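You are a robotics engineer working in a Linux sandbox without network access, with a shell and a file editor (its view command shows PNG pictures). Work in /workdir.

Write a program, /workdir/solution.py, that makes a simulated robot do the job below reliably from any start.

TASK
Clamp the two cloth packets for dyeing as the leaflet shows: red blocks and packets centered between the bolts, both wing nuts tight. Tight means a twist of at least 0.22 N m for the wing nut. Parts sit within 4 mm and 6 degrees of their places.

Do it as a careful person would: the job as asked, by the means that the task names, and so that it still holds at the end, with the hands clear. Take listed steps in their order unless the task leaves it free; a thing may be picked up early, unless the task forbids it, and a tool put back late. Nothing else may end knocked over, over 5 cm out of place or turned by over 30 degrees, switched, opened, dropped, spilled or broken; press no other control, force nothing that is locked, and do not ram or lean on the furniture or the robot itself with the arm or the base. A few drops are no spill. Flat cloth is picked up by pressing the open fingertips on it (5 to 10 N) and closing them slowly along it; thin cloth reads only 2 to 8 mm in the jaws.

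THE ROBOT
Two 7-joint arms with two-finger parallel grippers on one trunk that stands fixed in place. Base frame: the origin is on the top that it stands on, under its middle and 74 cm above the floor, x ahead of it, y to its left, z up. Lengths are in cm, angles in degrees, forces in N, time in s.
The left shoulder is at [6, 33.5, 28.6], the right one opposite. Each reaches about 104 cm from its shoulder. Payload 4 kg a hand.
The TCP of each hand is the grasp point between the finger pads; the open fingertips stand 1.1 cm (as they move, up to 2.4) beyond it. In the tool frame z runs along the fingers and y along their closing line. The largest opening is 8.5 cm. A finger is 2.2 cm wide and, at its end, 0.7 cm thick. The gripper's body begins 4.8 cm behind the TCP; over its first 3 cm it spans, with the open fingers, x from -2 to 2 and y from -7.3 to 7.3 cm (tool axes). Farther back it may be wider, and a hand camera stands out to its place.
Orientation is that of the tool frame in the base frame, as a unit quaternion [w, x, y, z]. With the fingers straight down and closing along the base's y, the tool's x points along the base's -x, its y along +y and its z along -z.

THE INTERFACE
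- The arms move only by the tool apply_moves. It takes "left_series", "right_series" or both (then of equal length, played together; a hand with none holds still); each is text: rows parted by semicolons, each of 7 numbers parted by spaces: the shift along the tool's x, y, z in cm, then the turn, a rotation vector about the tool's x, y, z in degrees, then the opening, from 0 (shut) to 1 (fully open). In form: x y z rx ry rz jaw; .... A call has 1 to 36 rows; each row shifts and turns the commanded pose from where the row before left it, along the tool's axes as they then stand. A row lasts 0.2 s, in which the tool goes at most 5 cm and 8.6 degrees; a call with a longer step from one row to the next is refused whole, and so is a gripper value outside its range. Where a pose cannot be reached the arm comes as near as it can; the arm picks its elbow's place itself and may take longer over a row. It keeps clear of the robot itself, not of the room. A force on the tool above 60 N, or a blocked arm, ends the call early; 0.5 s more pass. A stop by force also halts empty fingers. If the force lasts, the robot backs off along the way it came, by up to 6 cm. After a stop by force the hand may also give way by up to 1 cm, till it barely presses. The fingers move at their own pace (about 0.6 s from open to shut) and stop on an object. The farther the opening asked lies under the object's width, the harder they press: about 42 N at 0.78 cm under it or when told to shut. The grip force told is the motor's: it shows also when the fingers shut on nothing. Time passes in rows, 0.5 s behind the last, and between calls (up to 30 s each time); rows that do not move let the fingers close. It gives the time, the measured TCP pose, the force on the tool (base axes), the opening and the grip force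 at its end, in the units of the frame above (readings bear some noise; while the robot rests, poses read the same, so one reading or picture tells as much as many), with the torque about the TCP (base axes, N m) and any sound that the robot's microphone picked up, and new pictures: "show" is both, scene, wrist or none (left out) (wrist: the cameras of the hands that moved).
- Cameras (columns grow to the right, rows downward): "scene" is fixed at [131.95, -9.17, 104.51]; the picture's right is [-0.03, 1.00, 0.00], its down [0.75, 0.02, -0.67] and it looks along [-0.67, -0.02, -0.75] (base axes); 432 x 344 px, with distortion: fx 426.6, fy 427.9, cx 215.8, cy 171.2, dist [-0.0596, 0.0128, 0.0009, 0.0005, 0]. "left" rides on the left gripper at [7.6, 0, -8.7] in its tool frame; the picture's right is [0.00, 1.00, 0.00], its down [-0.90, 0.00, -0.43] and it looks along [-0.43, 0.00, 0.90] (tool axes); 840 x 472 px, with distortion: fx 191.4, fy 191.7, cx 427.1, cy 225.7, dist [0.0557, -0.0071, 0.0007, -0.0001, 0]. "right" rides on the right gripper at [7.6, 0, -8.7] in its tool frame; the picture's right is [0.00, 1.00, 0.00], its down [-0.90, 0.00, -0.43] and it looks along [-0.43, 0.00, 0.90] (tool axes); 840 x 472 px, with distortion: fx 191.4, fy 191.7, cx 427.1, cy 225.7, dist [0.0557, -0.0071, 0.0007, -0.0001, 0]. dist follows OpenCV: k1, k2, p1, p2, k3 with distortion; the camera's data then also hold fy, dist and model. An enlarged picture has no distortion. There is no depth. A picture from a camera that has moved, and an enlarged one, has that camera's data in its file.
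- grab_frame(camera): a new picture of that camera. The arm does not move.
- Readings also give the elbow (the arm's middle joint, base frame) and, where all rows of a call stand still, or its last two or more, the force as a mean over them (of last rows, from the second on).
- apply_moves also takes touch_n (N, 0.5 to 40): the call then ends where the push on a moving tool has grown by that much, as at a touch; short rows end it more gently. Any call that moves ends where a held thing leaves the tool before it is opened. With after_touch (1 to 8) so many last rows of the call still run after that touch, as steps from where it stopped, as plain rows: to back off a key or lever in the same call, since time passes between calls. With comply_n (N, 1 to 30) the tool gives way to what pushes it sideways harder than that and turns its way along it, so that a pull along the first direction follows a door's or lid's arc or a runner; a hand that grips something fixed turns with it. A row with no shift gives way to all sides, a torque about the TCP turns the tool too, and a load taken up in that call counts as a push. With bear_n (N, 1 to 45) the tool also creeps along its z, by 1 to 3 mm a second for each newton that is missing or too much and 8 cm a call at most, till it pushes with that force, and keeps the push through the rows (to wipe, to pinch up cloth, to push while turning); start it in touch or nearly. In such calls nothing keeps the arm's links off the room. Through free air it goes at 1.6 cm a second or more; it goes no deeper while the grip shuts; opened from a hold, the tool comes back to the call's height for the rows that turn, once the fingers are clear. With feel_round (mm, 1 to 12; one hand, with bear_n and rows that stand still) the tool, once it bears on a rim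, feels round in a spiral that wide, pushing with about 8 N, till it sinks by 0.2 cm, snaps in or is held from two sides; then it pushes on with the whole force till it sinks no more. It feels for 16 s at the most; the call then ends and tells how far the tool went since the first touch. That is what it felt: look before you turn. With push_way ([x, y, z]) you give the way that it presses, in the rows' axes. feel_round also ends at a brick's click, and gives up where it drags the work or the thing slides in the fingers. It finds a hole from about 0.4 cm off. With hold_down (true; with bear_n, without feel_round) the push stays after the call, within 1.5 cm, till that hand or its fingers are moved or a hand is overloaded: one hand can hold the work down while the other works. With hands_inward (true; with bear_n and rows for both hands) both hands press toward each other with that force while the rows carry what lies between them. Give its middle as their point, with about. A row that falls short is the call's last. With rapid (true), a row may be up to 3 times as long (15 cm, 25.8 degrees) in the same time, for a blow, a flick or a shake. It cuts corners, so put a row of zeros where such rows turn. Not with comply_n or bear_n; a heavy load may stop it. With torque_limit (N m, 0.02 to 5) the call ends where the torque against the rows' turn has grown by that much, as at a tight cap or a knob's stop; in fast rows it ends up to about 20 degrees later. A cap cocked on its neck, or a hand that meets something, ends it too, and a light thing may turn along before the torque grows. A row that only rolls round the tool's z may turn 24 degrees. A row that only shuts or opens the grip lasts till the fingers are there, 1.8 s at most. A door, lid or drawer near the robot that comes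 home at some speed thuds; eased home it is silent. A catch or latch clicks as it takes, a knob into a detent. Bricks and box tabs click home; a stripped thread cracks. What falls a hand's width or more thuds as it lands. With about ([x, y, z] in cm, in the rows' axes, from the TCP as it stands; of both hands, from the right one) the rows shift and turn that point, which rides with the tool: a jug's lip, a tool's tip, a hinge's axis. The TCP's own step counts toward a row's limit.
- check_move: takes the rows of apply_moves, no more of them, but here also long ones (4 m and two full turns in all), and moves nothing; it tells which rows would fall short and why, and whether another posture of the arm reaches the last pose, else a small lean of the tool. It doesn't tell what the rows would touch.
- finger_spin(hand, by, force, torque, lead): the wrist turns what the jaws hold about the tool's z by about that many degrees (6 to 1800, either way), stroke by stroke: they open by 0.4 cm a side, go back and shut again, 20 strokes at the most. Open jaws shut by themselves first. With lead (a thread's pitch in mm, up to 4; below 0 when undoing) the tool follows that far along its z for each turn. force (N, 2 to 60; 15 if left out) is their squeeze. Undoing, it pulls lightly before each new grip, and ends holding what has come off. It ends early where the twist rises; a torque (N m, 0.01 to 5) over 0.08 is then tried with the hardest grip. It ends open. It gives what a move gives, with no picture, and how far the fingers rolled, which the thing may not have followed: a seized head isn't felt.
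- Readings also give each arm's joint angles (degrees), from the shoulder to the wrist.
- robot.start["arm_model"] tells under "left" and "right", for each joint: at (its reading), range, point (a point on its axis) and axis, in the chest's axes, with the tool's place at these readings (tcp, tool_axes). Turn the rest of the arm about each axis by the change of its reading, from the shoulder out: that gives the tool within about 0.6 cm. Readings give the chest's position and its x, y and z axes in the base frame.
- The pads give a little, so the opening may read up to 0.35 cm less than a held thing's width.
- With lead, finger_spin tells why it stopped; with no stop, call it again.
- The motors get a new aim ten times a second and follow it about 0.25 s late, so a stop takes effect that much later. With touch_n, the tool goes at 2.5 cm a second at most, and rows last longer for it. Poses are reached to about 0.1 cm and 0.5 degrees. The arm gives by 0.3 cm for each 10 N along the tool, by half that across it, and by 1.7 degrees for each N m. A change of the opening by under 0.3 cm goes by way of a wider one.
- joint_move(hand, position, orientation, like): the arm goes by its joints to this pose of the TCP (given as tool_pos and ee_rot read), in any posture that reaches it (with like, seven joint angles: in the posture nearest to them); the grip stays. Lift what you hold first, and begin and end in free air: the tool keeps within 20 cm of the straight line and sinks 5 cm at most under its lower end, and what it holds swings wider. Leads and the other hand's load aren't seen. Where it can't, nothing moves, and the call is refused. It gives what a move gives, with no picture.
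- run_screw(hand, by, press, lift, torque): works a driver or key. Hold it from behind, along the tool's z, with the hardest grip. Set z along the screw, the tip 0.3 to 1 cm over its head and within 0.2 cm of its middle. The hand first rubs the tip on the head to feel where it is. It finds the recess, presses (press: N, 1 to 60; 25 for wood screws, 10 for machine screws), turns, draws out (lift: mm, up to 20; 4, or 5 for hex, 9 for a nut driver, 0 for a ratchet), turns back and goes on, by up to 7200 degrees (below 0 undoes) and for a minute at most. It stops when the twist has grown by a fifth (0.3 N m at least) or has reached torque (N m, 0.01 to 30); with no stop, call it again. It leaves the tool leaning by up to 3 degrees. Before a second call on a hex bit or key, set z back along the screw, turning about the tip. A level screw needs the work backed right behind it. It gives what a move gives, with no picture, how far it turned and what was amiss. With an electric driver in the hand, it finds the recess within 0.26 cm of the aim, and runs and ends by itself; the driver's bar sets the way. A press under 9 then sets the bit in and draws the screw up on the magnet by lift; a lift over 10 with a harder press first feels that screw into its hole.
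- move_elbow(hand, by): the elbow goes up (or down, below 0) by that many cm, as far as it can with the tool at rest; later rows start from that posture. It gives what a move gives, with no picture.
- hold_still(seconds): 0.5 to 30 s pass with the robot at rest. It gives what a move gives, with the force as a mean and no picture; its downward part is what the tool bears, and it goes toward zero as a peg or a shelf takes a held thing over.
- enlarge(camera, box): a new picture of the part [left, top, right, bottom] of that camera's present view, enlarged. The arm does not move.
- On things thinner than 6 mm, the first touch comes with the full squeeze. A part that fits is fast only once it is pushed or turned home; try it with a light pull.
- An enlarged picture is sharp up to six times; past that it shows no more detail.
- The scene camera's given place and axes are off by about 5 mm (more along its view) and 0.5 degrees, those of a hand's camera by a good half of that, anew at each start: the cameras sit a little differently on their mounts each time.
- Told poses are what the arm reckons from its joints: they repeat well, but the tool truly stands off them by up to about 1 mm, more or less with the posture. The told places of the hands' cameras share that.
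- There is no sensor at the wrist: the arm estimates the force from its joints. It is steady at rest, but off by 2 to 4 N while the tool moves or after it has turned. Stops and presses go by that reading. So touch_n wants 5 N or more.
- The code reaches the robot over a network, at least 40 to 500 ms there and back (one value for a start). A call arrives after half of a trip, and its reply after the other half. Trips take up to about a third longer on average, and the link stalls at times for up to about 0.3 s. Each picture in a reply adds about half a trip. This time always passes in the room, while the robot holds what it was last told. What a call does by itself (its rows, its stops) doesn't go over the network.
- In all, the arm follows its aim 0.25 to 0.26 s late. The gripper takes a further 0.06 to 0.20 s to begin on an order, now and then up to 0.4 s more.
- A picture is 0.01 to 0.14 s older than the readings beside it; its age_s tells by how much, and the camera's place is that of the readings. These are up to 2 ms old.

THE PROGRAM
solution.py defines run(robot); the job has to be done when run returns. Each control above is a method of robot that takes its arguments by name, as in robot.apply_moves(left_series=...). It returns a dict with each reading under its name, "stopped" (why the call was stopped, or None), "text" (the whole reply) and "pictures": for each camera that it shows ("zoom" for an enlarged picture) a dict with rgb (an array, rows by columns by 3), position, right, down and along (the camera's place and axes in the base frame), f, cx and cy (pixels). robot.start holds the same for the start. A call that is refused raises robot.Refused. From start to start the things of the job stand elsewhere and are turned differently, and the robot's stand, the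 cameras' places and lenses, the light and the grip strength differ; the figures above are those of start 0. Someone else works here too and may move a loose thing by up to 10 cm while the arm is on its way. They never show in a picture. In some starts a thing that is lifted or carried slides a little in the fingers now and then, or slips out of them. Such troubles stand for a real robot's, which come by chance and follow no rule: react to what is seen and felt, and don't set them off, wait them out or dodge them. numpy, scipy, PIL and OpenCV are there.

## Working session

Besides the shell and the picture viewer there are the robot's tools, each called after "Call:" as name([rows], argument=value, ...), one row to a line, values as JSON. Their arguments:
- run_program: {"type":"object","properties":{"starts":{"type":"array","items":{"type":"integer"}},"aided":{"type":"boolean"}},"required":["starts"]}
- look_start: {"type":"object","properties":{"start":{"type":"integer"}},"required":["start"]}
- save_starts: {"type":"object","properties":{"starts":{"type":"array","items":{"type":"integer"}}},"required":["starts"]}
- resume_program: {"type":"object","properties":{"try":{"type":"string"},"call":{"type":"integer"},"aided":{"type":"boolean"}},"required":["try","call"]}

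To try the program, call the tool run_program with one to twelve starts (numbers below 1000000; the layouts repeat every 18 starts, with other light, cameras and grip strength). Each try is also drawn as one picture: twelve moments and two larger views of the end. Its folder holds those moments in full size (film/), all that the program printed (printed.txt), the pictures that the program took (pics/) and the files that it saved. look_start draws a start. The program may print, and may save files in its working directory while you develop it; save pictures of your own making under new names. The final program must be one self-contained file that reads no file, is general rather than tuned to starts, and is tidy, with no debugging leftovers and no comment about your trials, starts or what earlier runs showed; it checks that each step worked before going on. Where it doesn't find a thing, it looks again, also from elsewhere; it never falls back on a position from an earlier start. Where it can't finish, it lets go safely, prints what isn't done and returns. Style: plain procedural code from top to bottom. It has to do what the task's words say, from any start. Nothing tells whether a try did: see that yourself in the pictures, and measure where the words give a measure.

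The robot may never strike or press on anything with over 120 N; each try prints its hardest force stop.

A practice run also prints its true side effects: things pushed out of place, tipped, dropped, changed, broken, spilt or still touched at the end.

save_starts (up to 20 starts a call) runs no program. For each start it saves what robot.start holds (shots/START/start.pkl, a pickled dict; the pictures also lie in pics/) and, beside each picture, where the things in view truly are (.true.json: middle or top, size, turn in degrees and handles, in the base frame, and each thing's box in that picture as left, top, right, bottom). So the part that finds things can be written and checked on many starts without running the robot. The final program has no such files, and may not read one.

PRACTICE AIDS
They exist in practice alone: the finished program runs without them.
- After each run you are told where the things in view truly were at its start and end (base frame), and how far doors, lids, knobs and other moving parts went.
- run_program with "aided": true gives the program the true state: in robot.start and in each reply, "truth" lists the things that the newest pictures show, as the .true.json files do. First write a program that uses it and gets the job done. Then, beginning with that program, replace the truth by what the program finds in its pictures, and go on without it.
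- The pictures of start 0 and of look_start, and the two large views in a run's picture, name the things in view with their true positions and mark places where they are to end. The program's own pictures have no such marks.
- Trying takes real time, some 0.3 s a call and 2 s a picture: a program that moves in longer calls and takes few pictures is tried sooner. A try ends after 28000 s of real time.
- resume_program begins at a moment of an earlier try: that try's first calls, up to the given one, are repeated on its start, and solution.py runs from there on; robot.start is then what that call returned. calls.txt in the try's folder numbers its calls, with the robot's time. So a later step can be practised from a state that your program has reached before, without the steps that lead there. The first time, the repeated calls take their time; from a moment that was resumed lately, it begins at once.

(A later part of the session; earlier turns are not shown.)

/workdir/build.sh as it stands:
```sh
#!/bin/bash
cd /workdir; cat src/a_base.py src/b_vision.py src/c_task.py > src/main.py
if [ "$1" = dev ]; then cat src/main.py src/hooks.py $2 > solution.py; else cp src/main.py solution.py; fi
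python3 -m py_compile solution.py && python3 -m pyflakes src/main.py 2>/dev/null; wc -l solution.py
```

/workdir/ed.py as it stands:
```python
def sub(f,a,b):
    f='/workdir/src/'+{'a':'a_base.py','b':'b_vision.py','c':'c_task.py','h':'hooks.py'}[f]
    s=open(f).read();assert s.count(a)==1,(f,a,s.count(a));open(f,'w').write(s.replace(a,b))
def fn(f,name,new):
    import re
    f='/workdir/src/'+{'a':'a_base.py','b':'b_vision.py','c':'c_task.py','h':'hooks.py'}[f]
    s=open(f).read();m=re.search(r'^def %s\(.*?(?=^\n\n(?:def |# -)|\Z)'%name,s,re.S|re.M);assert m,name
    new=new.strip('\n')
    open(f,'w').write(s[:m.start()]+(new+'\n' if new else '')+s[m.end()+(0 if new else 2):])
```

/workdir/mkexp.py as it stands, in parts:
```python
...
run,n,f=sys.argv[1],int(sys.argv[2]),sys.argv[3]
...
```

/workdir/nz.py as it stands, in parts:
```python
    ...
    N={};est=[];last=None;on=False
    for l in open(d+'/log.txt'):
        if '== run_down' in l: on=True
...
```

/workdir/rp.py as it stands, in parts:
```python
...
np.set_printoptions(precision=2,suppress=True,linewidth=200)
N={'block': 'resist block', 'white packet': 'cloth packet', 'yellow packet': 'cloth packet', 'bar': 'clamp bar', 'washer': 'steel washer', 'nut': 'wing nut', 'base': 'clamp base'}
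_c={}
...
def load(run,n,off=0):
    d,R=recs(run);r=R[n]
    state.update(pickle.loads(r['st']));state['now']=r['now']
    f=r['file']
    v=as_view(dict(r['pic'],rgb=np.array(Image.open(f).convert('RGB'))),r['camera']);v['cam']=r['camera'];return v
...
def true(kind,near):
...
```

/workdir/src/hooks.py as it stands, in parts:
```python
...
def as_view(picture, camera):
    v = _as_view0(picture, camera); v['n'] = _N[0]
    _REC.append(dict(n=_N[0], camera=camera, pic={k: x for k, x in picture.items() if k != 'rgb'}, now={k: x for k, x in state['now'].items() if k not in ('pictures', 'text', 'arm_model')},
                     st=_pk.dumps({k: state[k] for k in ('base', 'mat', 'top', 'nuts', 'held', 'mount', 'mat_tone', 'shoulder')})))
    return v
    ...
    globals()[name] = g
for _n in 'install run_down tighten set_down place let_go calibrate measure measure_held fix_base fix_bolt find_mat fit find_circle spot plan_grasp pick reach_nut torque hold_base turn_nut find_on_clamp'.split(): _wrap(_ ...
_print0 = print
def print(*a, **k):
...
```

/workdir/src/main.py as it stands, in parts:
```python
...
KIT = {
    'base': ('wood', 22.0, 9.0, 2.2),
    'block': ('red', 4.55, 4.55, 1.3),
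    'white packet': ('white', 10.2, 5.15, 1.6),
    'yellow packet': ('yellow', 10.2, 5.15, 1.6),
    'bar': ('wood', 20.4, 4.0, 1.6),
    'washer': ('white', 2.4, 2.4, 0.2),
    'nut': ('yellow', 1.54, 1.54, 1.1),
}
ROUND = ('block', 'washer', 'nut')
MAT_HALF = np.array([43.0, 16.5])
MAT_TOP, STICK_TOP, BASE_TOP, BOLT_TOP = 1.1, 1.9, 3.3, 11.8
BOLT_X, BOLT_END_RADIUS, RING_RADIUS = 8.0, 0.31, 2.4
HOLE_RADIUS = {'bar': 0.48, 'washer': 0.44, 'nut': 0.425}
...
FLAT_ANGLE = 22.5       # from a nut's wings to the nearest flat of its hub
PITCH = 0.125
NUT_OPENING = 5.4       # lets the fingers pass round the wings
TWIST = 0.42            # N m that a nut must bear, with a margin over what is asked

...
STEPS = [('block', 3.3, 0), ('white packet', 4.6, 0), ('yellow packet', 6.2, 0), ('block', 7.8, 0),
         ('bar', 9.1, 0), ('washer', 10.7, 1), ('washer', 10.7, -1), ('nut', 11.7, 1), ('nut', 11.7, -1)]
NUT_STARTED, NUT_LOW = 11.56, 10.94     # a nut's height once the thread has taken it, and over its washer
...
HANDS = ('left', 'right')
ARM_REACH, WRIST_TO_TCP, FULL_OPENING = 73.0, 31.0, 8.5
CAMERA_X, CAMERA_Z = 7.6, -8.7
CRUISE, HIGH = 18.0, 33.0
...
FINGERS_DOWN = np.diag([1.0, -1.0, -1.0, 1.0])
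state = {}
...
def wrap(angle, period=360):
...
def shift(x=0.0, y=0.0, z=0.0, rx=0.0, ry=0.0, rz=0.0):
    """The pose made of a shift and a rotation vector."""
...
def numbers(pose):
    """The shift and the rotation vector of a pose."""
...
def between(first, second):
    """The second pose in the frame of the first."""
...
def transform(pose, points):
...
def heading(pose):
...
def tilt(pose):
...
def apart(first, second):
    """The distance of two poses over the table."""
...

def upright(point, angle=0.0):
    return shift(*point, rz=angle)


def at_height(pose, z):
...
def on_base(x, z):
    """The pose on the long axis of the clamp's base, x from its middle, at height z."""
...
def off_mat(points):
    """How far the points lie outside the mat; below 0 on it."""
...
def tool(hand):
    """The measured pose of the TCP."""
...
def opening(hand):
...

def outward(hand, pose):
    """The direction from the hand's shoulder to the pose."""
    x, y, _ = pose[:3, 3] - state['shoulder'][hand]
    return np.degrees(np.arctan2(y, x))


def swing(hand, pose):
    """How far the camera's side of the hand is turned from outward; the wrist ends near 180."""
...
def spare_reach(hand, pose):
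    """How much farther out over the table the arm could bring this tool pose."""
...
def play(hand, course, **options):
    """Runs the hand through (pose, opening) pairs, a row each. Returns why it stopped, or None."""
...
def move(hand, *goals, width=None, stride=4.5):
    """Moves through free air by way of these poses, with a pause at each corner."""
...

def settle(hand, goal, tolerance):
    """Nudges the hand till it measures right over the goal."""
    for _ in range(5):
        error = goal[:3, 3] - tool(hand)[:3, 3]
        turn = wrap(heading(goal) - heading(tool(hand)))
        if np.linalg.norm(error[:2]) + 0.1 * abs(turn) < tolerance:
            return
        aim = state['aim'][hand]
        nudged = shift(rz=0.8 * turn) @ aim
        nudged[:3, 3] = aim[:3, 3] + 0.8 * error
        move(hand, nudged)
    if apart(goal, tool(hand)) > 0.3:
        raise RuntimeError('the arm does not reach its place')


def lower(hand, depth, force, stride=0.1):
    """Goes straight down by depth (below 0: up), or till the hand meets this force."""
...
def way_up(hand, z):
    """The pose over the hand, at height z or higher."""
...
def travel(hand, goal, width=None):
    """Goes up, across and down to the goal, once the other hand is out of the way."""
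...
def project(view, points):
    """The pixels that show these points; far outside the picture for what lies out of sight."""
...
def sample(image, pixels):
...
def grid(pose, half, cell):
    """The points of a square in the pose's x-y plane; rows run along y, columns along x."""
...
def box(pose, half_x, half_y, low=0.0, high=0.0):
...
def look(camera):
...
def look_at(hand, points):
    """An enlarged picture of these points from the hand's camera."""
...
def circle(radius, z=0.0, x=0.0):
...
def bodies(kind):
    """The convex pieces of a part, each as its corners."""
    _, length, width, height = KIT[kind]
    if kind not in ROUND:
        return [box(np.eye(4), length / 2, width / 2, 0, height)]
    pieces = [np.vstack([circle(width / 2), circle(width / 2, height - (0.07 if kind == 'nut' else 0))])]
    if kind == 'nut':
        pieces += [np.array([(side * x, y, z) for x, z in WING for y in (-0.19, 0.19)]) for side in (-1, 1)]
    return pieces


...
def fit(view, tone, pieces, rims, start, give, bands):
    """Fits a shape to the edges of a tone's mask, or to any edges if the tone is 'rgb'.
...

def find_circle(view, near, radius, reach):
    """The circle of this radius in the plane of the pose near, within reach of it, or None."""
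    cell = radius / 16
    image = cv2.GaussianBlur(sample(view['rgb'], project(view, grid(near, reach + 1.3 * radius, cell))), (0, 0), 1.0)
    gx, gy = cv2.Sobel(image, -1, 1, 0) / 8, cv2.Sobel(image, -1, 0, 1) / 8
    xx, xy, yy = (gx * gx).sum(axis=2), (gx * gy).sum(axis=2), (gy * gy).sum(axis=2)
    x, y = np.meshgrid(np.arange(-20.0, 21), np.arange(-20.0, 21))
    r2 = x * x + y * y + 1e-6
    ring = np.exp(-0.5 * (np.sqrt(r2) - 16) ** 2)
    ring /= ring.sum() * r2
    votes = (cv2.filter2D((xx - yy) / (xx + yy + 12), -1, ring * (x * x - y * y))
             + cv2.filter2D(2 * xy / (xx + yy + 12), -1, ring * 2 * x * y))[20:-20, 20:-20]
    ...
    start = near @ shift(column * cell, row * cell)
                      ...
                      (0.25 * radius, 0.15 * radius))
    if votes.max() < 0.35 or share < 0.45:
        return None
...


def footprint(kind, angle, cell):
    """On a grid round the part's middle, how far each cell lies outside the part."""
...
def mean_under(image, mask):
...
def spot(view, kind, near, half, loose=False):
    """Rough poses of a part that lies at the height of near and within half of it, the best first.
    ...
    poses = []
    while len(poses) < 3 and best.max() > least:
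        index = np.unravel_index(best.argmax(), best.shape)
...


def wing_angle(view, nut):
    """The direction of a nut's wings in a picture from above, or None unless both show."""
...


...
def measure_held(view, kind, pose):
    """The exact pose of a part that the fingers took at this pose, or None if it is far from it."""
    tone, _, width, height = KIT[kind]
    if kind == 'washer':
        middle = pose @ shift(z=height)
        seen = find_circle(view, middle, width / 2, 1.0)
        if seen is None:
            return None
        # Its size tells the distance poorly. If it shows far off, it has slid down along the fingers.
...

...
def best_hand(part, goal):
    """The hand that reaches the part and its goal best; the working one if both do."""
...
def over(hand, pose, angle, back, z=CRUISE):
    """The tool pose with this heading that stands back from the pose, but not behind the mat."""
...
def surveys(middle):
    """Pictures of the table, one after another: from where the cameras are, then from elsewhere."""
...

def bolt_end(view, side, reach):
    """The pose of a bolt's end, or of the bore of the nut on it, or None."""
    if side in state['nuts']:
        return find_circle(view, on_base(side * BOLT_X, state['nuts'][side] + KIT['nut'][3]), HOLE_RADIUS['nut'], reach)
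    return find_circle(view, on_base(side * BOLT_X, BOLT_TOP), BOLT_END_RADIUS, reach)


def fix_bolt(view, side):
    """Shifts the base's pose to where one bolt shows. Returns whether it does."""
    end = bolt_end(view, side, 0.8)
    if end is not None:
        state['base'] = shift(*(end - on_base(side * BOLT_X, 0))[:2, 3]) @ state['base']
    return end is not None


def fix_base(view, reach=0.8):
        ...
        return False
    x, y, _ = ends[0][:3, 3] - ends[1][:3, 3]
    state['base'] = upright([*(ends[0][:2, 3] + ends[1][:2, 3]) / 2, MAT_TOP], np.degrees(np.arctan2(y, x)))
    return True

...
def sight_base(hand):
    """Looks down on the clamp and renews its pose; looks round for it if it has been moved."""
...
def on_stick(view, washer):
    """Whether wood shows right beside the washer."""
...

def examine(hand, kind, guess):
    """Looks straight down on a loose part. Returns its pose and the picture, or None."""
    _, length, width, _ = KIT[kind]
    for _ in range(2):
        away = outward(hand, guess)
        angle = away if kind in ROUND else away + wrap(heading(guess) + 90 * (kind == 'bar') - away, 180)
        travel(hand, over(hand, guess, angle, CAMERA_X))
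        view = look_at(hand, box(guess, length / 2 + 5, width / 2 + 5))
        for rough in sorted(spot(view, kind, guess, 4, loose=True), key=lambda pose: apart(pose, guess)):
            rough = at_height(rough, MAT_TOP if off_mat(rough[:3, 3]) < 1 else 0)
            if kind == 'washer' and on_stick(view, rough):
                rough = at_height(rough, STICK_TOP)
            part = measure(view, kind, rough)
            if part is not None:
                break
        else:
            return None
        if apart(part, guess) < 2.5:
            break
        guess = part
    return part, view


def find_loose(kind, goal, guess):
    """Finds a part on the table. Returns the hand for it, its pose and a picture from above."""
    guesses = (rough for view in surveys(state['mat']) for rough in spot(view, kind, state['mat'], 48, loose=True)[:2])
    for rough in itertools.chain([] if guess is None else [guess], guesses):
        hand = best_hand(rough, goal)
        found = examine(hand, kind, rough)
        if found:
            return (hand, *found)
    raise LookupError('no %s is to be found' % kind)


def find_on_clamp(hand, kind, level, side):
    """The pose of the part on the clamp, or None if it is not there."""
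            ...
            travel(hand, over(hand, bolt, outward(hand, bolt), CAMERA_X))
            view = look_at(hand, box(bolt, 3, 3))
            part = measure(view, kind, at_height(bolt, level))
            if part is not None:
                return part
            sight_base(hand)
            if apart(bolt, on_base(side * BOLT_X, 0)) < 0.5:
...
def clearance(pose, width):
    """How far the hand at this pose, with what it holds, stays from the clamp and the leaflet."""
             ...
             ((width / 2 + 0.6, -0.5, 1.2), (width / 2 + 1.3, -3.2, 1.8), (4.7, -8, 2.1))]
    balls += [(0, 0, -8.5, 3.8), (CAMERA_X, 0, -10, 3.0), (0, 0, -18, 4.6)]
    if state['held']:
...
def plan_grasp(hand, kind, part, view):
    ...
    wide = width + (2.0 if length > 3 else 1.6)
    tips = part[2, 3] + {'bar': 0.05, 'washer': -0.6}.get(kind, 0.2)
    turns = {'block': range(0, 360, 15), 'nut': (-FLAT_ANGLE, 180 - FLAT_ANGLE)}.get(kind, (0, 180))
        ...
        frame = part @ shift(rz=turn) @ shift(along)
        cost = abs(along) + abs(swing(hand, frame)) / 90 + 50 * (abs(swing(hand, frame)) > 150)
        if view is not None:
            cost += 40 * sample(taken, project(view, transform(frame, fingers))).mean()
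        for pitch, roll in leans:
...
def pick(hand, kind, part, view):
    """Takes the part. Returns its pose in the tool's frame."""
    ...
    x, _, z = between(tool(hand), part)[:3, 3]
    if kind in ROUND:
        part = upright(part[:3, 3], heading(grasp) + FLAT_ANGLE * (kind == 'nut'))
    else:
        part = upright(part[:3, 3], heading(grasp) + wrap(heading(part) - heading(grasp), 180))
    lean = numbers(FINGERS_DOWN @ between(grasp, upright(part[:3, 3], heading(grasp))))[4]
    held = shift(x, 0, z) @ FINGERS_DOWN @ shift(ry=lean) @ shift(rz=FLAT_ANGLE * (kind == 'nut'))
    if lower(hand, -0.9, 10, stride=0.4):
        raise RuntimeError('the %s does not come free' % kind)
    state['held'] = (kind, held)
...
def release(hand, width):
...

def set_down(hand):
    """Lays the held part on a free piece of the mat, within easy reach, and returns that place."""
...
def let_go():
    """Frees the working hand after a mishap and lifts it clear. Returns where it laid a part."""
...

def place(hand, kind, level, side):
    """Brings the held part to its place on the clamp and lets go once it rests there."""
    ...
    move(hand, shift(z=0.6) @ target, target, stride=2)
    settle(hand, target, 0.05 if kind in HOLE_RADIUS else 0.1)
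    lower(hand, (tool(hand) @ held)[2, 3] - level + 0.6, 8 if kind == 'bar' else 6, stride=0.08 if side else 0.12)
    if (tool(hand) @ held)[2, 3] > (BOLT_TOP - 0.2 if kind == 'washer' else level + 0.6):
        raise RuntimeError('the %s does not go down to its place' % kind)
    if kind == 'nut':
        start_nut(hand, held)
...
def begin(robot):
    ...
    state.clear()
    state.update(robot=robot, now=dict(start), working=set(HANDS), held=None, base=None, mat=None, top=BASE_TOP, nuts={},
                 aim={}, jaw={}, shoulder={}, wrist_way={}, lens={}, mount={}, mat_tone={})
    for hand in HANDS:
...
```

```bash
cd /workdir && cat > e.py <<'E'
from ed import *
fn('a','settle','''
def settle(hand, goal, tolerance):
    """Nudges the hand, ever more gently, till it measures right over the goal."""
    for gain in 0.8, 0.7, 0.5, 0.5, 0.4, 0.4, 0.3:
        error = goal[:3, 3] - tool(hand)[:3, 3]
        turn = wrap(heading(goal) - heading(tool(hand)))
        if np.hypot(np.linalg.norm(error[:2]), 0.07 * turn) < tolerance:
            return
        aim = state['aim'][hand]
        nudged = shift(rz=gain * turn) @ aim
        nudged[:3, 3] = aim[:3, 3] + gain * error
        move(hand, nudged)
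    if apart(goal, tool(hand)) > 0.3:
        raise RuntimeError('the arm does not reach its place')
''')
fn('b','find_circle','''
def find_circle(view, near, radius, reach, bore=None):
    """The circle of this radius in the plane of the pose near, within reach of it, or None.

    With a bore, a second circle of that radius is sought along with it, about the same middle.
    """
    cell, radii = radius / 16, [radius] + [bore] * bool(bore)
    image = cv2.GaussianBlur(sample(view['rgb'], project(view, grid(near, reach + 1.3 * radius, cell))), (0, 0), 1.0)
    gx, gy = cv2.Sobel(image, -1, 1, 0) / 8, cv2.Sobel(image, -1, 0, 1) / 8
    xx, xy, yy = (gx * gx).sum(axis=2), (gx * gy).sum(axis=2), (gy * gy).sum(axis=2)
    x, y = np.meshgrid(np.arange(-20.0, 21), np.arange(-20.0, 21))
    r2 = x * x + y * y + 1e-6
    rings = [np.exp(-0.5 * (np.sqrt(r2) - each / cell) ** 2) for each in radii]
    ring = np.mean([each / each.sum() for each in rings], axis=0) / r2
    votes = (cv2.filter2D((xx - yy) / (xx + yy + 12), -1, ring * (x * x - y * y))
             + cv2.filter2D(2 * xy / (xx + yy + 12), -1, ring * 2 * x * y))[20:-20, 20:-20]
    row, column = np.array(np.unravel_index(votes.argmax(), votes.shape)) - len(votes) // 2
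    start = near @ shift(column * cell, row * cell)
    pose, share = fit(view, 'rgb', [], [circle(each) for each in radii], start, (radius, radius, 1, 0, 0, 0),
                      (0.25 * radius, 0.15 * radius))
    if votes.max() < 0.35 or share < 0.45:
        return None
    eye, middle = transform(np.linalg.inv(near), [view['pose'][:3, 3], pose[:3, 3]])
    return near @ shift(*eye + (middle - eye) * eye[2] / (eye[2] - middle[2]))
''')
sub('b',"seen = find_circle(view, middle, width / 2, 1.0)","seen = find_circle(view, middle, width / 2, 1.0, HOLE_RADIUS[kind])")
E
python3 e.py && ./build.sh dev && cat > t.py <<'E'
from rp import *
import re,inspect
exec(inspect.getsource(find_circle).replace("    if votes.max() < 0.35","    global V;V=(votes.max(),share)\n    if votes.max() < 0.35"))
exec(inspect.getsource(measure_held))
for d in sorted(glob.glob('runs/025_*')+glob.glob('runs/021_*')):
    run=os.path.basename(d); L=open(d+'/log.txt').read()
    for m in re.finditer(r'measure_held \(view(\d+) washer.*cmd (\[.{18})',L):
        v=load(run,int(m.group(1))); p=tool(v['cam'])@state['held'][1]
        r=measure_held(v,'washer',p); t=true('washer',p)
        print(run[-5:],m.group(2),None if r is None else numbers(between(p,r))[:3],np.round(V,2),'true',between(p,upright(t['centre']))[:3,3]-[0,0,.1],t['tilt'])
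E
python3 t.py
```

```text
1280 solution.py
tart1 [-0.05  0.01  0.    [-0.05  0.01  0.  ] [0.84 0.98] true [-0.05  0.01  0.05] 1
tart1 [-0.64  0.    0.    [-0.04 -0.01  0.  ] [0.54 0.79] true [0.01 0.01 0.13] 3
tart1 [-0.01 -0.    0.    [0.   0.01 0.  ] [0.53 0.76] true [0.09 0.01 0.03] 1
tart2 [-0.05  0.    0.    [-0.05 -0.    0.  ] [0.98 1.  ] true [-0.08 -0.    0.08] 1
tart2 [-0.03 -0.01  0.    [-0.03 -0.01  0.  ] [0.83 1.  ] true [0.02 0.   0.06] 1
tart3 [-0.01  0.    0.    [-0.01  0.   -0.  ] [0.97 0.99] true [ 0.04 -0.09 -0.05] 2
tart3 [-0.01  0.    0.    [-0.01  0.    0.  ] [0.96 1.  ] true [ 0.03 -0.01 -0.04] 2
tart6 [-0.03  0.03  0.    [-0.03  0.03  0.  ] [0.9 1. ] true [0.02 0.02 0.01] 1
tart6 [-0.01  0.03  0.    [-0.01  0.03 -0.  ] [0.65 0.96] true [-0.03  0.04  0.04] 1
rt360 [-0.04  0.02  0.    [-0.06  0.01  0.  ] [0.73 0.84] true [-0.03  0.07  0.02] 2
rt360 [-0.02  0.04  0.    [-0.05  0.02  0.  ] [0.69 0.83] true [-0.02  0.03  0.03] 2
rt364 [-0.03  0.02 -0.    [-0.03  0.02  0.  ] [0.97 1.  ] true [0.02 0.04 0.06] 2
rt364 [ 0.03 -0.01  0.    [0.01 0.01 0.  ] [0.69 0.83] true [-0.07 -0.01 -0.04] 2
rt365 [ 0.02  0.   -0.    [ 0.01  0.02 -0.  ] [0.66 0.79] true [0.03 0.02 0.05] 2
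rt365 [ 0.02  0.01  0.    [0.01 0.01 0.  ] [0.69 0.83] true [-0.03 -0.09  0.03] 1
rt367 [-0.05  0.01  0.    [-0.05  0.01  0.  ] [0.97 1.  ] true [ 0.   -0.03  0.01] 1
rt367 [-0.   -0.03  0.    [-0.02 -0.02  0.  ] [0.68 0.86] true [-0.07 -0.09  0.04] 1
rt368 [-0.64 -0.01 -0.    [-0.05  0.01  0.  ] [0.58 0.87] true [-0.1   0.06 -0.01] 2
rt368 [-0.06  0.02  0.    [-0.06  0.02  0.  ] [0.72 0.91] true [-0.1   0.02 -0.  ] 1
rt369 [-0.    0.01  0.    [-0.01  0.01  0.  ] [0.9 1. ] true [0.04 0.   0.02] 2
rt369 [-0.05 -0.   -0.    [-0.05 -0.01  0.  ] [0.73 0.9 ] true [-0.    0.04  0.15] 3
rt370 [-0.07  0.03 -0.    [-0.06  0.03 -0.  ] [0.96 0.97] true [0.05 0.05 0.06] 5
rt370 [ 0.01  0.    0.    [-0.01  0.01  0.  ] [0.75 0.9 ] true [ 0.01 -0.    0.04] 2
rt371 [-0.01  0.01  0.    [-0.01  0.01  0.  ] [0.97 1.  ] true [0.01 0.01 0.06] 1
rt371 [ 0.05 -0.   -0.    [ 0.03 -0.    0.  ] [0.73 0.93] true [ 0.05 -0.    0.01] 0
rt372 [-0.01  0.01  0.    [-0.01  0.01  0.  ] [0.83 0.98] true [ 0.07 -0.14  0.05] 3
rt372 [-0. -0.  0.  0. -0 [-0.01 -0.    0.  ] [0.72 0.97] true [ 0.02 -0.08  0.02] 3
rt372 [-0.01  0.    0.    [-0.02  0.01  0.  ] [0.51 0.88] true [ 0.07 -0.11 -0.03] 0
rt374 [-0.    0.02  0.    [-0.    0.02  0.  ] [0.85 0.99] true [-0.03  0.02  0.  ] 3
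rt374 [-0.02  0.02  0.    [-0.02  0.02  0.  ] [0.68 0.95] true [0.   0.04 0.05] 3
rt376 [-0.   -0.01 -0.    [ 0.   -0.01 -0.  ] [0.64 0.74] true [ 0.02 -0.06 -0.06] 1
rt376 [-0.   -0.04  0.    [-0.03 -0.01  0.  ] [0.64 0.82] true [ 0.03 -0.01  0.01] 2
rt377 [-0.03 -0.02  0.    [-0.04 -0.02  0.  ] [0.7  0.77] true [ 0.07 -0.02  0.18] 3
rt377 [-0.01 -0.03  0.    [-0.01 -0.03  0.  ] [0.62 0.91] true [-0.01  0.01  0.05] 2
```

```bash
cd /workdir && cat mkexp.py; python3 - <<'E'
import pickle
s=pickle.load(open('/workdir/shots/0/start.pkl','rb')); print(s['arm_model']['left']['range'])
E
cat > e.py <<'E'
from ed import *
sub('a',"""    'nut': ('yellow', 1.54, 1.54, 1.1),
""","""    'nut': ('yellow', 1.54, 1.54, 1.1),
    'fallen nut': ('yellow', 2.05, 3.85, 1.5),
""")
sub('a',"""def outward(hand, pose):
    \"\"\"The direction from the hand's shoulder to the pose.\"\"\"
    x, y, _ = pose[:3, 3] - state['shoulder'][hand]
    return np.degrees(np.arctan2(y, x))
""","""def outward(hand, pose):
    \"\"\"The direction from the hand's shoulder to the pose.\"\"\"
    return bearing(upright(state['shoulder'][hand]), pose)
""")
sub('a',"""def upright(point""","""def bearing(first, second):
    \"\"\"The direction from one pose to another.\"\"\"
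    x, y, _ = second[:3, 3] - first[:3, 3]
    return np.degrees(np.arctan2(y, x))


def upright(point""")
sub('a',"MAT_TOP, STICK_TOP, BASE_TOP, BOLT_TOP = 1.1, 1.9, 3.3, 11.8","MAT_TOP, STICK_TOP, BASE_TOP, BAR_TOP, BOLT_TOP = 1.1, 1.9, 3.3, 10.7, 11.8")
sub('a',"('washer', 10.7, 1), ('washer', 10.7, -1)","('washer', BAR_TOP, 1), ('washer', BAR_TOP, -1)")
sub('b',"while len(poses) < 3 and","while len(poses) < 8 and")
fn('b','wing_angle','''
def long_axis(points):
    """The direction in which these points spread the most."""
    (xx, xy), (_, yy) = np.cov(points[:, :2].T)
    return np.degrees(np.arctan2(2 * xy, xx - yy)) / 2


def wing_angle(view, nut):
    """The direction of a nut's wings in a picture from above, or None unless both show as thin blades."""
    level = upright(transform(nut, [0, 0, 1.8]))
    points = grid(level, 2.4, 0.04)
    offsets = (points - level[:3, 3])[..., :2]
    radius = np.linalg.norm(offsets, axis=2)
    wings = offsets[(sample(view['yellow'], project(view, points)) > 0.5) & (radius > 1.15) & (radius < 2.1)]
    if not 0.16 < len(wings) * 0.04 ** 2 < 1.8 or np.linalg.norm(wings.mean(axis=0)) > 0.9:
        return None
    return long_axis(wings)


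def measure_fallen(view, rough):
    """The place between the wing tips of a nut that lies on its side, with x away from its hub, or None."""
    points = grid(rough @ shift(z=0.6), 4.0, 0.05)
    count, labels, sizes, _ = cv2.connectedComponentsWithStats(np.uint8(sample(view['yellow'], project(view, points)) > 0.5))
    patches = [points[labels == index] for index in range(1, count) if 3.5 < sizes[index, -1] * 0.05 ** 2 < 7]
    for patch in patches:
        middle = at_height(upright(patch.mean(axis=0), long_axis(patch) + 90), rough[2, 3])
        x, y, _ = transform(np.linalg.inv(middle), patch).T
        if 3.4 < np.ptp(y) < 4.6 and abs(x[abs(y) < 0.5].mean()) > 0.25:
            return middle @ shift(0, (y.min() + y.max()) / 2, rz=180 * (x[abs(y) < 0.5].mean() > 0)) @ shift(0.6)
    return None
''')
fn('b','measure','''
def measure(view, kind, rough, reach=0.9):
    """The exact pose of a part that lies flat near the rough pose, or None."""
    tone, _, width, height = KIT[kind]
    if kind == 'fallen nut':
        return measure_fallen(view, rough)
    if kind in ('washer', 'nut'):
        top = find_circle(view, rough @ shift(z=height), width / 2 if kind == 'washer' else HOLE_RADIUS[kind], reach)
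        if top is None:
            return None
        pose = top @ shift(z=-height)
        angle = wing_angle(view, pose) if kind == 'nut' else 0
        return None if angle is None else upright(pose[:3, 3], angle)
    pose, share = fit(view, tone, bodies(kind), [], rough, (1, 1, 0, 0, 0, 10 * (kind not in ROUND)), (1.2, 0.6, 0.4))
    return pose if share > 0.4 else None
''')
E
python3 e.py; ./build.sh dev; cat > t.py <<'E'
from rp import *
import re,inspect
exec(inspect.getsource(wing_angle).replace("    if not 0.16","    global A;A=len(wings)*0.0016\n    if not 0.16"))
exec(inspect.getsource(measure_fallen).replace("    for patch in","    global B;B=sizes[1:,-1].max()*0.0025 if count>1 else 0\n    for patch in"))
exec(inspect.getsource(measure))
rows=[]
for d in sorted(glob.glob('runs/025_*')):
    run=os.path.basename(d); L=open(d+'/log.txt').read()
    for m in re.finditer(r'measure \(view(\d+) nut \[([-\d.]+) ([-\d.]+) ([-\d.]+)\|',L):
        v=load(run,int(m.group(1))); p=upright([float(m[i]) for i in (2,3,4)]); t=true('nut',p)
        A=B=0; r=measure(v,'nut',p); f=measure(v,'fallen nut',p)
        real=t is not None and np.linalg.norm(np.array(t['centre'])-p[:3,3])<3
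        kind=('none' if not real else 'bolt' if p[2,3]>10 else 'up' if t['tilt']<10 else 'side')+('_hover' if tool(v['cam'])[2,3]<12 else '')
        rows.append((kind,r is not None,f is not None,A,B))
        if kind.startswith('side'): print(run[-3:],m[1],kind,t['centre'],t['yaw'],t['tilt'],None if f is None else (f[:3,3],round(heading(f))))
import collections
G=collections.defaultdict(list)
for k,a,b,A,B in rows: G[k,a,b].append((A,B))
for k in sorted(G): x=np.array(G[k]); print(k,len(x),x.min(0),x.max(0))
E
python3 t.py
```

```text
"""mkexp.py RUN CALL exp.py : solution.py that resumes with the state recorded at or before CALL"""
import sys,pickle,glob,base64,os
run,n,f=sys.argv[1],int(sys.argv[2]),sys.argv[3]
d=glob.glob(f'/workdir/runs/{run}*')[0];R=[r for r in pickle.load(open(d+'/rec.pkl','rb')) if r['n']<=n]
st=pickle.loads(R[-1]['st'])
s0=pickle.load(open('/workdir/shots/0/start.pkl','rb'))
import numpy as np
st['wrist_way']={h:-np.sign(np.dot(s0['arm_model'][h]['axis'][6],s0['arm_model'][h]['tool_axes'][2])) for h in ('left','right')}
os.system('/workdir/build.sh dev >/dev/null')
open('/workdir/solution.py','a').write(f'''
import base64
_ST=_pk.loads(base64.b64decode({base64.b64encode(pickle.dumps(st))!r}))
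def resume(robot, hand):
    state.clear(); state.update(_ST)
    state.update(robot=robot, now=dict(robot.start), working={{hand}}, aim={{}}, jaw={{}}, lens={{}}, held=None)
    _N[0]={n}
    call('hold_still', seconds=0.5)
    for h in HANDS:
        v=look(h); state['lens'][h]=dict(v, in_tool=between(tool(h), v['told']))
        state['aim'][h], state['jaw'][h] = tool(h), opening(h)
def truth(kind, near):
    T=[t for t in state['now']['truth'] if t['name']==_NAMES[kind]]
    return min(T, key=lambda t: np.linalg.norm(np.array(t['centre'])-near[:3,3]))
'''+open(f).read()+'''
_run0 = experiment
''')
[[-175.0, 175.0], [-126.0, 126.0], [-175.0, 175.0], [2.0, 145.0], [-175.0, 175.0], [-117.0, 117.0], [-175.0, 175.0]]
1306 solution.py
371 248 side [55.4, 28.5, 1.8] 76.0 120 (array([54.8 , 28.65,  1.1 ]), 166)
371 250 side_hover [55.4, 28.5, 1.8] 76.0 120 (array([54.77, 28.62,  1.1 ]), 168)
371 254 side [55.4, 28.5, 1.8] 76.0 120 (array([54.79, 28.63,  1.1 ]), 166)
371 256 side_hover [55.4, 28.5, 1.8] 76.0 120 (array([54.8 , 28.62,  1.1 ]), 168)
371 269 side [40.5, 24.7, 1.9] 46.0 90 (array([40.05, 25.13,  1.1 ]), 135)
371 269 side [40.5, 24.7, 1.9] 46.0 90 (array([40.05, 25.13,  1.1 ]), 135)
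371 272 side [40.5, 24.7, 1.9] 46.0 90 (array([40.06, 25.11,  1.1 ]), 134)
371 272 side [40.5, 24.7, 1.9] 46.0 90 (array([40.06, 25.11,  1.1 ]), 134)
371 274 side [40.5, 24.7, 1.9] 46.0 90 (array([40.02, 25.08,  1.1 ]), 135)
371 274 side [40.5, 24.7, 1.9] 46.0 90 (array([40.02, 25.08,  1.1 ]), 135)
371 285 side [40.5, 24.7, 1.9] 46.0 90 (array([40.04, 25.13,  1.1 ]), 135)
371 285 side [40.5, 24.7, 1.9] 46.0 90 (array([40.04, 25.13,  1.1 ]), 135)
371 324 side [40.5, 24.7, 1.9] 46.0 90 (array([40.06, 25.14,  1.1 ]), 135)
371 324 side [40.5, 24.7, 1.9] 46.0 90 (array([40.06, 25.14,  1.1 ]), 135)
371 336 side [40.5, 24.7, 1.9] 46.0 90 (array([40.02, 25.15,  1.1 ]), 135)
371 336 side [40.5, 24.7, 1.9] 46.0 90 (array([40.02, 25.15,  1.1 ]), 135)
374 279 side [39.9, 8.7, 1.9] -3.0 90 (array([39.93,  9.33,  1.1 ]), 84)
374 279 side [39.9, 8.7, 1.9] -3.0 90 (array([39.93,  9.33,  1.1 ]), 84)
374 281 side [39.9, 8.7, 1.9] -3.0 90 (array([39.94,  9.35,  1.1 ]), 83)
374 281 side [39.9, 8.7, 1.9] -3.0 90 (array([39.94,  9.35,  1.1 ]), 83)
374 350 side [39.9, 8.7, 1.9] -3.0 90 (array([39.95,  9.34,  1.1 ]), 86)
374 350 side [39.9, 8.7, 1.9] -3.0 90 (array([39.95,  9.34,  1.1 ]), 86)
374 357 side [39.9, 8.7, 1.9] -3.0 90 (array([39.95,  9.33,  1.1 ]), 83)
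374 357 side [39.9, 8.7, 1.9] -3.0 90 (array([39.95,  9.33,  1.1 ]), 83)
('bolt', True, False) 112 [0.55 2.37] [0.7  2.74]
('none', False, False) 110 [0.   0.26] [ 3.06 30.23]
('none', True, False) 3 [1.26 2.3 ] [1.75 4.07]
('none_hover', False, False) 25 [0.   2.73] [ 2.43 10.19]
('side', False, True) 22 [0.   4.88] [1.85 5.16]
('side_hover', False, True) 1 [1.69 5.3 ] [1.69 5.3 ]
('side_hover', True, True) 1 [1.71 5.32] [1.71 5.32]
('up', True, False) 28 [0.47 2.22] [0.59 2.37]
('up_hover', True, False) 28 [0.79 2.77] [0.99 3.38]
```

```bash
cd /workdir && cat > e.py <<'E'
from ed import *
sub('b',"0.04 ** 2 < 1.8","0.04 ** 2 < 1.25")
sub('b',"if 3.5 < sizes","if 4 < sizes")
fn('c','bolt_end','''
def bolt_end(view, side, reach):
    """The pose of a bolt's end, or of the bore of the nut on it, or None."""
    if side in state['nuts']:
        return find_circle(view, on_base(side * BOLT_X, state['nuts'][side] + KIT['nut'][3]), HOLE_RADIUS['nut'], reach)
    if side not in state['washers']:
        return find_circle(view, on_base(side * BOLT_X, BOLT_TOP), BOLT_END_RADIUS, reach)
    # The steel end barely shows against the steel washer, so the washer leads the way.
    washer = find_circle(view, on_base(side * BOLT_X, BAR_TOP + 0.1), KIT['washer'][2] / 2, reach)
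    if washer is None:
        return None
    end = find_circle(view, at_height(washer, BOLT_TOP), BOLT_END_RADIUS, 0.1)
    return end if end is not None and apart(end, washer) < 0.13 else at_height(washer, BOLT_TOP)
''')
sub('c',"""    x, y, _ = ends[0][:3, 3] - ends[1][:3, 3]
    state['base'] = upright([*(ends[0][:2, 3] + ends[1][:2, 3]) / 2, MAT_TOP], np.degrees(np.arctan2(y, x)))
""","""    state['base'] = upright([*(ends[0][:2, 3] + ends[1][:2, 3]) / 2, MAT_TOP], bearing(ends[1], ends[0]))
""")
fn('c','examine','''
def examine(hand, kind, guess):
    """Looks straight down on a loose part. Returns its kind as it lies, its pose and the picture, or None."""
    _, length, width, _ = KIT[kind]
    for _ in range(2):
        away = outward(hand, guess)
        angle = away if kind in ROUND else away + wrap(heading(guess) + 90 * (kind == 'bar') - away, 180)
        travel(hand, over(hand, guess, angle, CAMERA_X))
        view = look_at(hand, box(guess, length / 2 + 5, width / 2 + 5))
        roughs = sorted(spot(view, kind, guess, 4, loose=True), key=lambda pose: apart(pose, guess))
        for rough, shape in itertools.product(roughs, ('fallen nut', kind) if kind == 'nut' else [kind]):
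            rough = at_height(rough, MAT_TOP if off_mat(rough[:3, 3]) < 1 else 0)
            if kind == 'washer' and on_stick(view, rough):
                rough = at_height(rough, STICK_TOP)
            part = measure(view, shape, rough)
            if part is not None:
                break
        else:
            return None
        if apart(part, guess) < 2.5:
            break
        guess = part
    return shape, part, view


def guesses(kind):
    """Rough poses of a loose part from one picture after another. Those beside the mat come last."""
    beside = []
    for view in surveys(state['mat']):
        roughs = spot(view, kind, state['mat'], 52, loose=True)
        yield from [rough for rough in roughs if off_mat(rough[:3, 3]) < 0][:2]
        beside += [rough for rough in roughs if off_mat(rough[:3, 3]) >= 0 and all(apart(rough, other) > 4 for other in beside)]
    yield from beside
''')
fn('c','find_loose','''
def find_loose(kind, goal, guess):
    """Finds a part on the table. Returns the hand for it and what examine tells of it."""
    for rough in itertools.chain([] if guess is None else [guess], guesses(kind)):
        hand = best_hand(rough, goal)
        found = examine(hand, kind, rough)
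        if found:
            return (hand, *found)
    raise LookupError('no %s is to be found' % kind)
''')
sub('c',"""            view = look_at(hand, box(bolt, 3, 3))
            part = measure(view, kind, at_height(bolt, level))
            if part is not None:
                return part
""","""            view = look_at(hand, box(bolt, 4.5, 4.5))
            part = measure(view, kind, at_height(bolt, level), 3.5 if kind == 'washer' else 0.9)
            if part is not None:
                return part if kind == 'nut' else upright(part[:3, 3], bearing(bolt, part))
""")
sub('c',"balls += [(0, 0, -8.5, 3.8), (CAMERA_X, 0, -10, 3.0), (0, 0, -18, 4.6)]","balls += [(0, 0, -8.5, 3.8), (CAMERA_X, 0, -10, 3.0), (0, 0, -15, 4.6), (0, 0, -22, 4.6), (0, 0, -WRIST_TO_TCP, 6)]")
sub('c',"{'bar': 0.05, 'washer': -0.6}","{'bar': 0.05, 'washer': -0.6, 'fallen nut': 0.0}")
sub('c',"""        cost = abs(along) + abs(swing(hand, frame)) / 90 + 50 * (abs(swing(hand, frame)) > 150)
""","""        cost = abs(along) + abs(swing(hand, frame)) / 90 + 50 * (abs(swing(hand, frame)) > 150)
        cost += 4 * (kind == 'fallen nut' and turn != 0)
""")
sub('c',"""    if kind in ROUND:
        part = upright(part[:3, 3], heading(grasp) + FLAT_ANGLE * (kind == 'nut'))
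    else:
        part = upright(part[:3, 3], heading(grasp) + wrap(heading(part) - heading(grasp), 180))
    lean = numbers(FINGERS_DOWN @ between(grasp, upright(part[:3, 3], heading(grasp))))[4]
    held = shift(x, 0, z) @ FINGERS_DOWN @ shift(ry=lean) @ shift(rz=FLAT_ANGLE * (kind == 'nut'))
""","""    lean = numbers(FINGERS_DOWN @ between(grasp, upright(part[:3, 3], heading(grasp))))[4]
    turn = {'nut': FLAT_ANGLE, 'fallen nut': 180 * (grasp[:3, 0] @ part[:3, 0] < 0)}.get(kind, 0)
    held = shift(x, 0, z) @ FINGERS_DOWN @ shift(ry=lean) @ shift(rz=turn)
""")
fn('c','set_down','''
def free_place(hand):
    """A pose for the held part on a free piece of the mat, within easy reach."""
    kind, held = state['held']
    move(hand, way_up(hand, CRUISE), stride=3)
    start = tool(hand) @ held
    view = look(hand)
    points = grid(upright(state['base'][:3, 3]), 40, 0.5)
    free = cv2.morphologyEx(sample(view['mat'], project(view, points)), cv2.MORPH_CLOSE, np.ones((2, 2), np.uint8))
    local = transform(np.linalg.inv(state['base']), points)
    far = [np.linalg.norm(points[..., :2] - state['shoulder'][name][:2], axis=2) for name in (hand, *HANDS)]
    cost = (0.1 * np.linalg.norm(points - start[:3, 3], axis=2) + 3 * np.maximum(0, far[0] - 68)
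            + 0.3 * np.maximum(0, np.maximum(*far[1:]) - 68) + 0.5 * np.maximum(0, 45 - far[0]))
    cost += 3 * np.maximum(0, np.minimum(19 - abs(local[..., 0]), 11 - abs(local[..., 1])))
    options = []
    for turn in (0,) if kind in ROUND else (0, -15, 15, -30, 30, -45, 45):
        total = cost + abs(turn) / 30 + 100 * (1 - mean_under(free, footprint(kind, heading(start) + turn, 0.5) < 3))
        index = np.unravel_index(total.argmin(), total.shape)
        options.append((total[index], upright(points[index], heading(start) + turn)))
    return min(options, key=lambda option: option[0])[1]


def set_down(hand):
    """Lays the held part on a free piece of the mat and returns that place."""
    kind, held = state['held']
    place = free_place(hand)
    travel(hand, shift(z=3) @ place @ np.linalg.inv(held))
    lower(hand, 3.6, 6, stride=0.2)
    release(hand, KIT[kind][2] + 2)
    move(hand, way_up(hand, CRUISE))
    return place


def stand_up(hand):
    """Sets the held fallen nut down, tipped so far that it drops onto its hub. Returns that place.

    Where the hand's camera would come to lie underneath, the nut is only turned for a better hold.
    """
    held = state['held'][1]
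    place = free_place(hand)
    tipped = shift(z=1.6) @ shift(ry=-TIPPING * (held[0, 0] > 0)) @ shift(z=-0.8) @ np.linalg.inv(held)

    def cost(pose):
        wrist = apart(pose @ shift(z=-WRIST_TO_TCP), upright(state['shoulder'][hand]))
        return 20 * max(0, 3 - clearance(pose, 6)) + max(0, 38 - wrist) + abs(abs(swing(hand, pose)) - 70) / 15

    pose = min((place @ shift(rz=turn) @ tipped for turn in range(0, 360, 10)), key=cost)
    level = upright([*pose[:2, 3], CRUISE], heading(pose)) @ FINGERS_DOWN
    travel(hand, level)
    move(hand, at_height(pose, CRUISE), shift(z=2.5) @ pose, stride=3)
    lower(hand, 3.2, 5)
    release(hand, KIT['fallen nut'][2] + 2)
    move(hand, pose @ shift(z=-3), at_height(pose @ shift(z=-3), CRUISE), level, stride=3)
    return place
''')
sub('a',"PITCH = 0.125\n","PITCH = 0.125\nTIPPING = 68            # how far the hand leans to stand a fallen nut up\n")
sub('c',"""    lower(hand, (tool(hand) @ held)[2, 3] - level + 0.6, 8 if kind == 'bar' else 6, stride=0.08 if side else 0.12)
    if (tool(hand) @ held)[2, 3] > (BOLT_TOP - 0.2 if kind == 'washer' else level + 0.6):
        raise RuntimeError('the %s does not go down to its place' % kind)
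""","""    if not seat(hand, held, level):
        if kind in ('bar', 'washer'):
            play(hand, [(state['aim'][hand], 0)] * 2, bear_n=8, feel_round=3)
        if not seat(hand, held, level):
            raise RuntimeError('the %s does not go down to its place' % kind)
""")
sub('c',"""def place(hand, kind, level, side):""",'''def seat(hand, held, level):
    """Lowers the held part till it touches. Returns whether it is then down at this level."""
    depth = (tool(hand) @ held)[2, 3] - level + 0.6
    lower(hand, depth, 8 if state['held'][0] == 'bar' else 6, stride=0.1)
    return (tool(hand) @ held)[2, 3] < level + 0.6


def place(hand, kind, level, side):''')
sub('c',"settle(hand, target, 0.05 if kind in HOLE_RADIUS else 0.1)","settle(hand, target, 0.045 if kind in HOLE_RADIUS else 0.07)")
fn('c','install','''
def in_place(kind, part, goal):
    turned = kind not in ROUND and abs(wrap(heading(part) - heading(goal), 180)) > 3
    return not turned and apart(part, goal) < {'washer': 0.35, 'nut': 0.5}.get(kind, 0.22)


def install(kind, level, side):
    """Fetches one part and puts it in its place, till a look at the clamp shows it there."""
    carried, guess = False, None
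    for _ in range(14):
        try:
            goal, shape, part, view = on_base(side * BOLT_X, level), kind, None, None
            if carried:
                hand = best_hand(goal, goal)
                part = find_on_clamp(hand, kind, level, side)
                goal, carried = on_base(side * BOLT_X, level), False
            if part is None:
                hand, shape, part, view = find_loose(kind, goal, guess)
            elif in_place(kind, part, goal):
                return
            if kind == 'bar':
                sight_base(hand)
            held = pick(hand, shape, part, view)
            askew = (tilt(held) > 2 and kind != 'washer') or opening(hand) > KIT[kind][2] + 0.2
            if shape == 'fallen nut':
                guess = stand_up(hand)
            elif askew or spare_reach(hand, at_height(goal, CRUISE) @ FINGERS_DOWN) < 0:
                guess = set_down(hand)
            else:
                carried, guess = True, None
                place(hand, kind, level, side)
        except (RuntimeError, state['robot'].Refused) as trouble:
            print('Trying again:', trouble)
            guess = let_go()
    raise RuntimeError('the %s could not be put in its place' % kind)
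''')
sub('c',"top=BASE_TOP, nuts={},\n                 aim={}","top=BASE_TOP,\n                 washers=set(), nuts={}, aim={}")
sub('c',"""            if kind == 'nut':
                state['nuts'][side] = NUT_STARTED
""","""            if kind == 'washer':
                state['washers'].add(side)
            if kind == 'nut':
                state['nuts'][side] = NUT_STARTED
""")
sub('h',"'top', 'nuts',","'top', 'nuts', 'washers',")
sub('h',"'nut': 'wing nut',","'nut': 'wing nut', 'fallen nut': 'wing nut',")
sub('h',"tighten set_down place","tighten set_down stand_up place")
E
python3 e.py; ./build.sh dev; sed -i "s/^st=pickle.loads(R\[-1\]\['st'\])/&; st.setdefault('washers',{1,-1} if st['top']>10.8 else set())/" mkexp.py
sed -i "s/state.update(pickle.loads(r\['st'\]));/state.update(dict({'washers':set()},**pickle.loads(r['st'])));/" rp.py
cat > t.py <<'E'
from rp import *
import re
E=[]
for d in sorted(glob.glob('runs/025_*')):
    run=os.path.basename(d); L=open(d+'/log.txt').read()
    i=L.find('== install (nut 11.70 1')
    for m in re.finditer(r'fix_b(ase|olt) \(view(\d+)( -?1)?',L[i:]):
        v=load(run,int(m[2])); state['washers']={1,-1}
        for side in ([int(m[3])] if m[3] else (1,-1)):
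            if side in state['nuts']: continue
            e=bolt_end(v,side,0.8); t=true('base',state['base'])
            tb=upright(t['centre'],heading(state['base'])+wrap(t['yaw']-heading(state['base']),180))@shift(8*side)
            print(run[-3:],m[1],side,None if e is None else between(upright(tb[:3,3],heading(tool(v['cam']))),e)[:2,3],end='; ')
E
python3 t.py
```

```text
1368 solution.py
360 olt 1 [-0.   -0.01]; 360 olt -1 [-0.08  0.02]; 364 olt 1 [ 0.09 -0.01]; 364 olt -1 [ 0.02 -0.01]; 365 olt 1 [0.01 0.02]; 365 olt -1 [ 0.05 -0.05]; 367 olt 1 [ 0.04 -0.01]; 367 olt -1 [0.1  0.07]; 368 olt 1 [-0.21 -0.87]; 368 olt -1 [-0.07 -0.05]; 369 ase 1 [ 0.05 -0.03]; 369 ase -1 [0.09 0.01]; 369 olt 1 [-0.02 -0.02]; 369 olt -1 [-0.03  0.06]; 369 ase -1 [0.04 0.08]; 369 olt -1 [ 0.01 -0.03]; 370 olt 1 [ 0.05 -0.06]; 370 olt -1 [-0.   -0.01]; 371 olt 1 [-0.01  0.07]; 371 ase -1 [ 0.04 -0.01]; 371 ase -1 [0.06 0.01]; 371 ase -1 [ 0.03 -0.  ]; 372 olt 1 [ 0.06 -0.11]; 372 olt -1 [ 0.05 -0.04]; 374 olt 1 [-0.03 -0.04]; 374 olt -1 [0.01 0.  ]; 374 ase -1 [-0.07  0.06]; 374 ase -1 [-0.05  0.07]; 374 olt -1 [0.08 0.12]; 374 ase -1 [0.03 0.05]; 374 ase -1 [0.07 0.04]; 376 olt 1 [0.02 0.04]; 376 olt -1 [ 0.01 -0.  ]; 377 olt 1 [0.05 0.01]; 377 olt -1 [0.01 0.03]; 377 ase -1 [0.   0.03]; 377 olt -1 [-0.01  0.06]; 
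```

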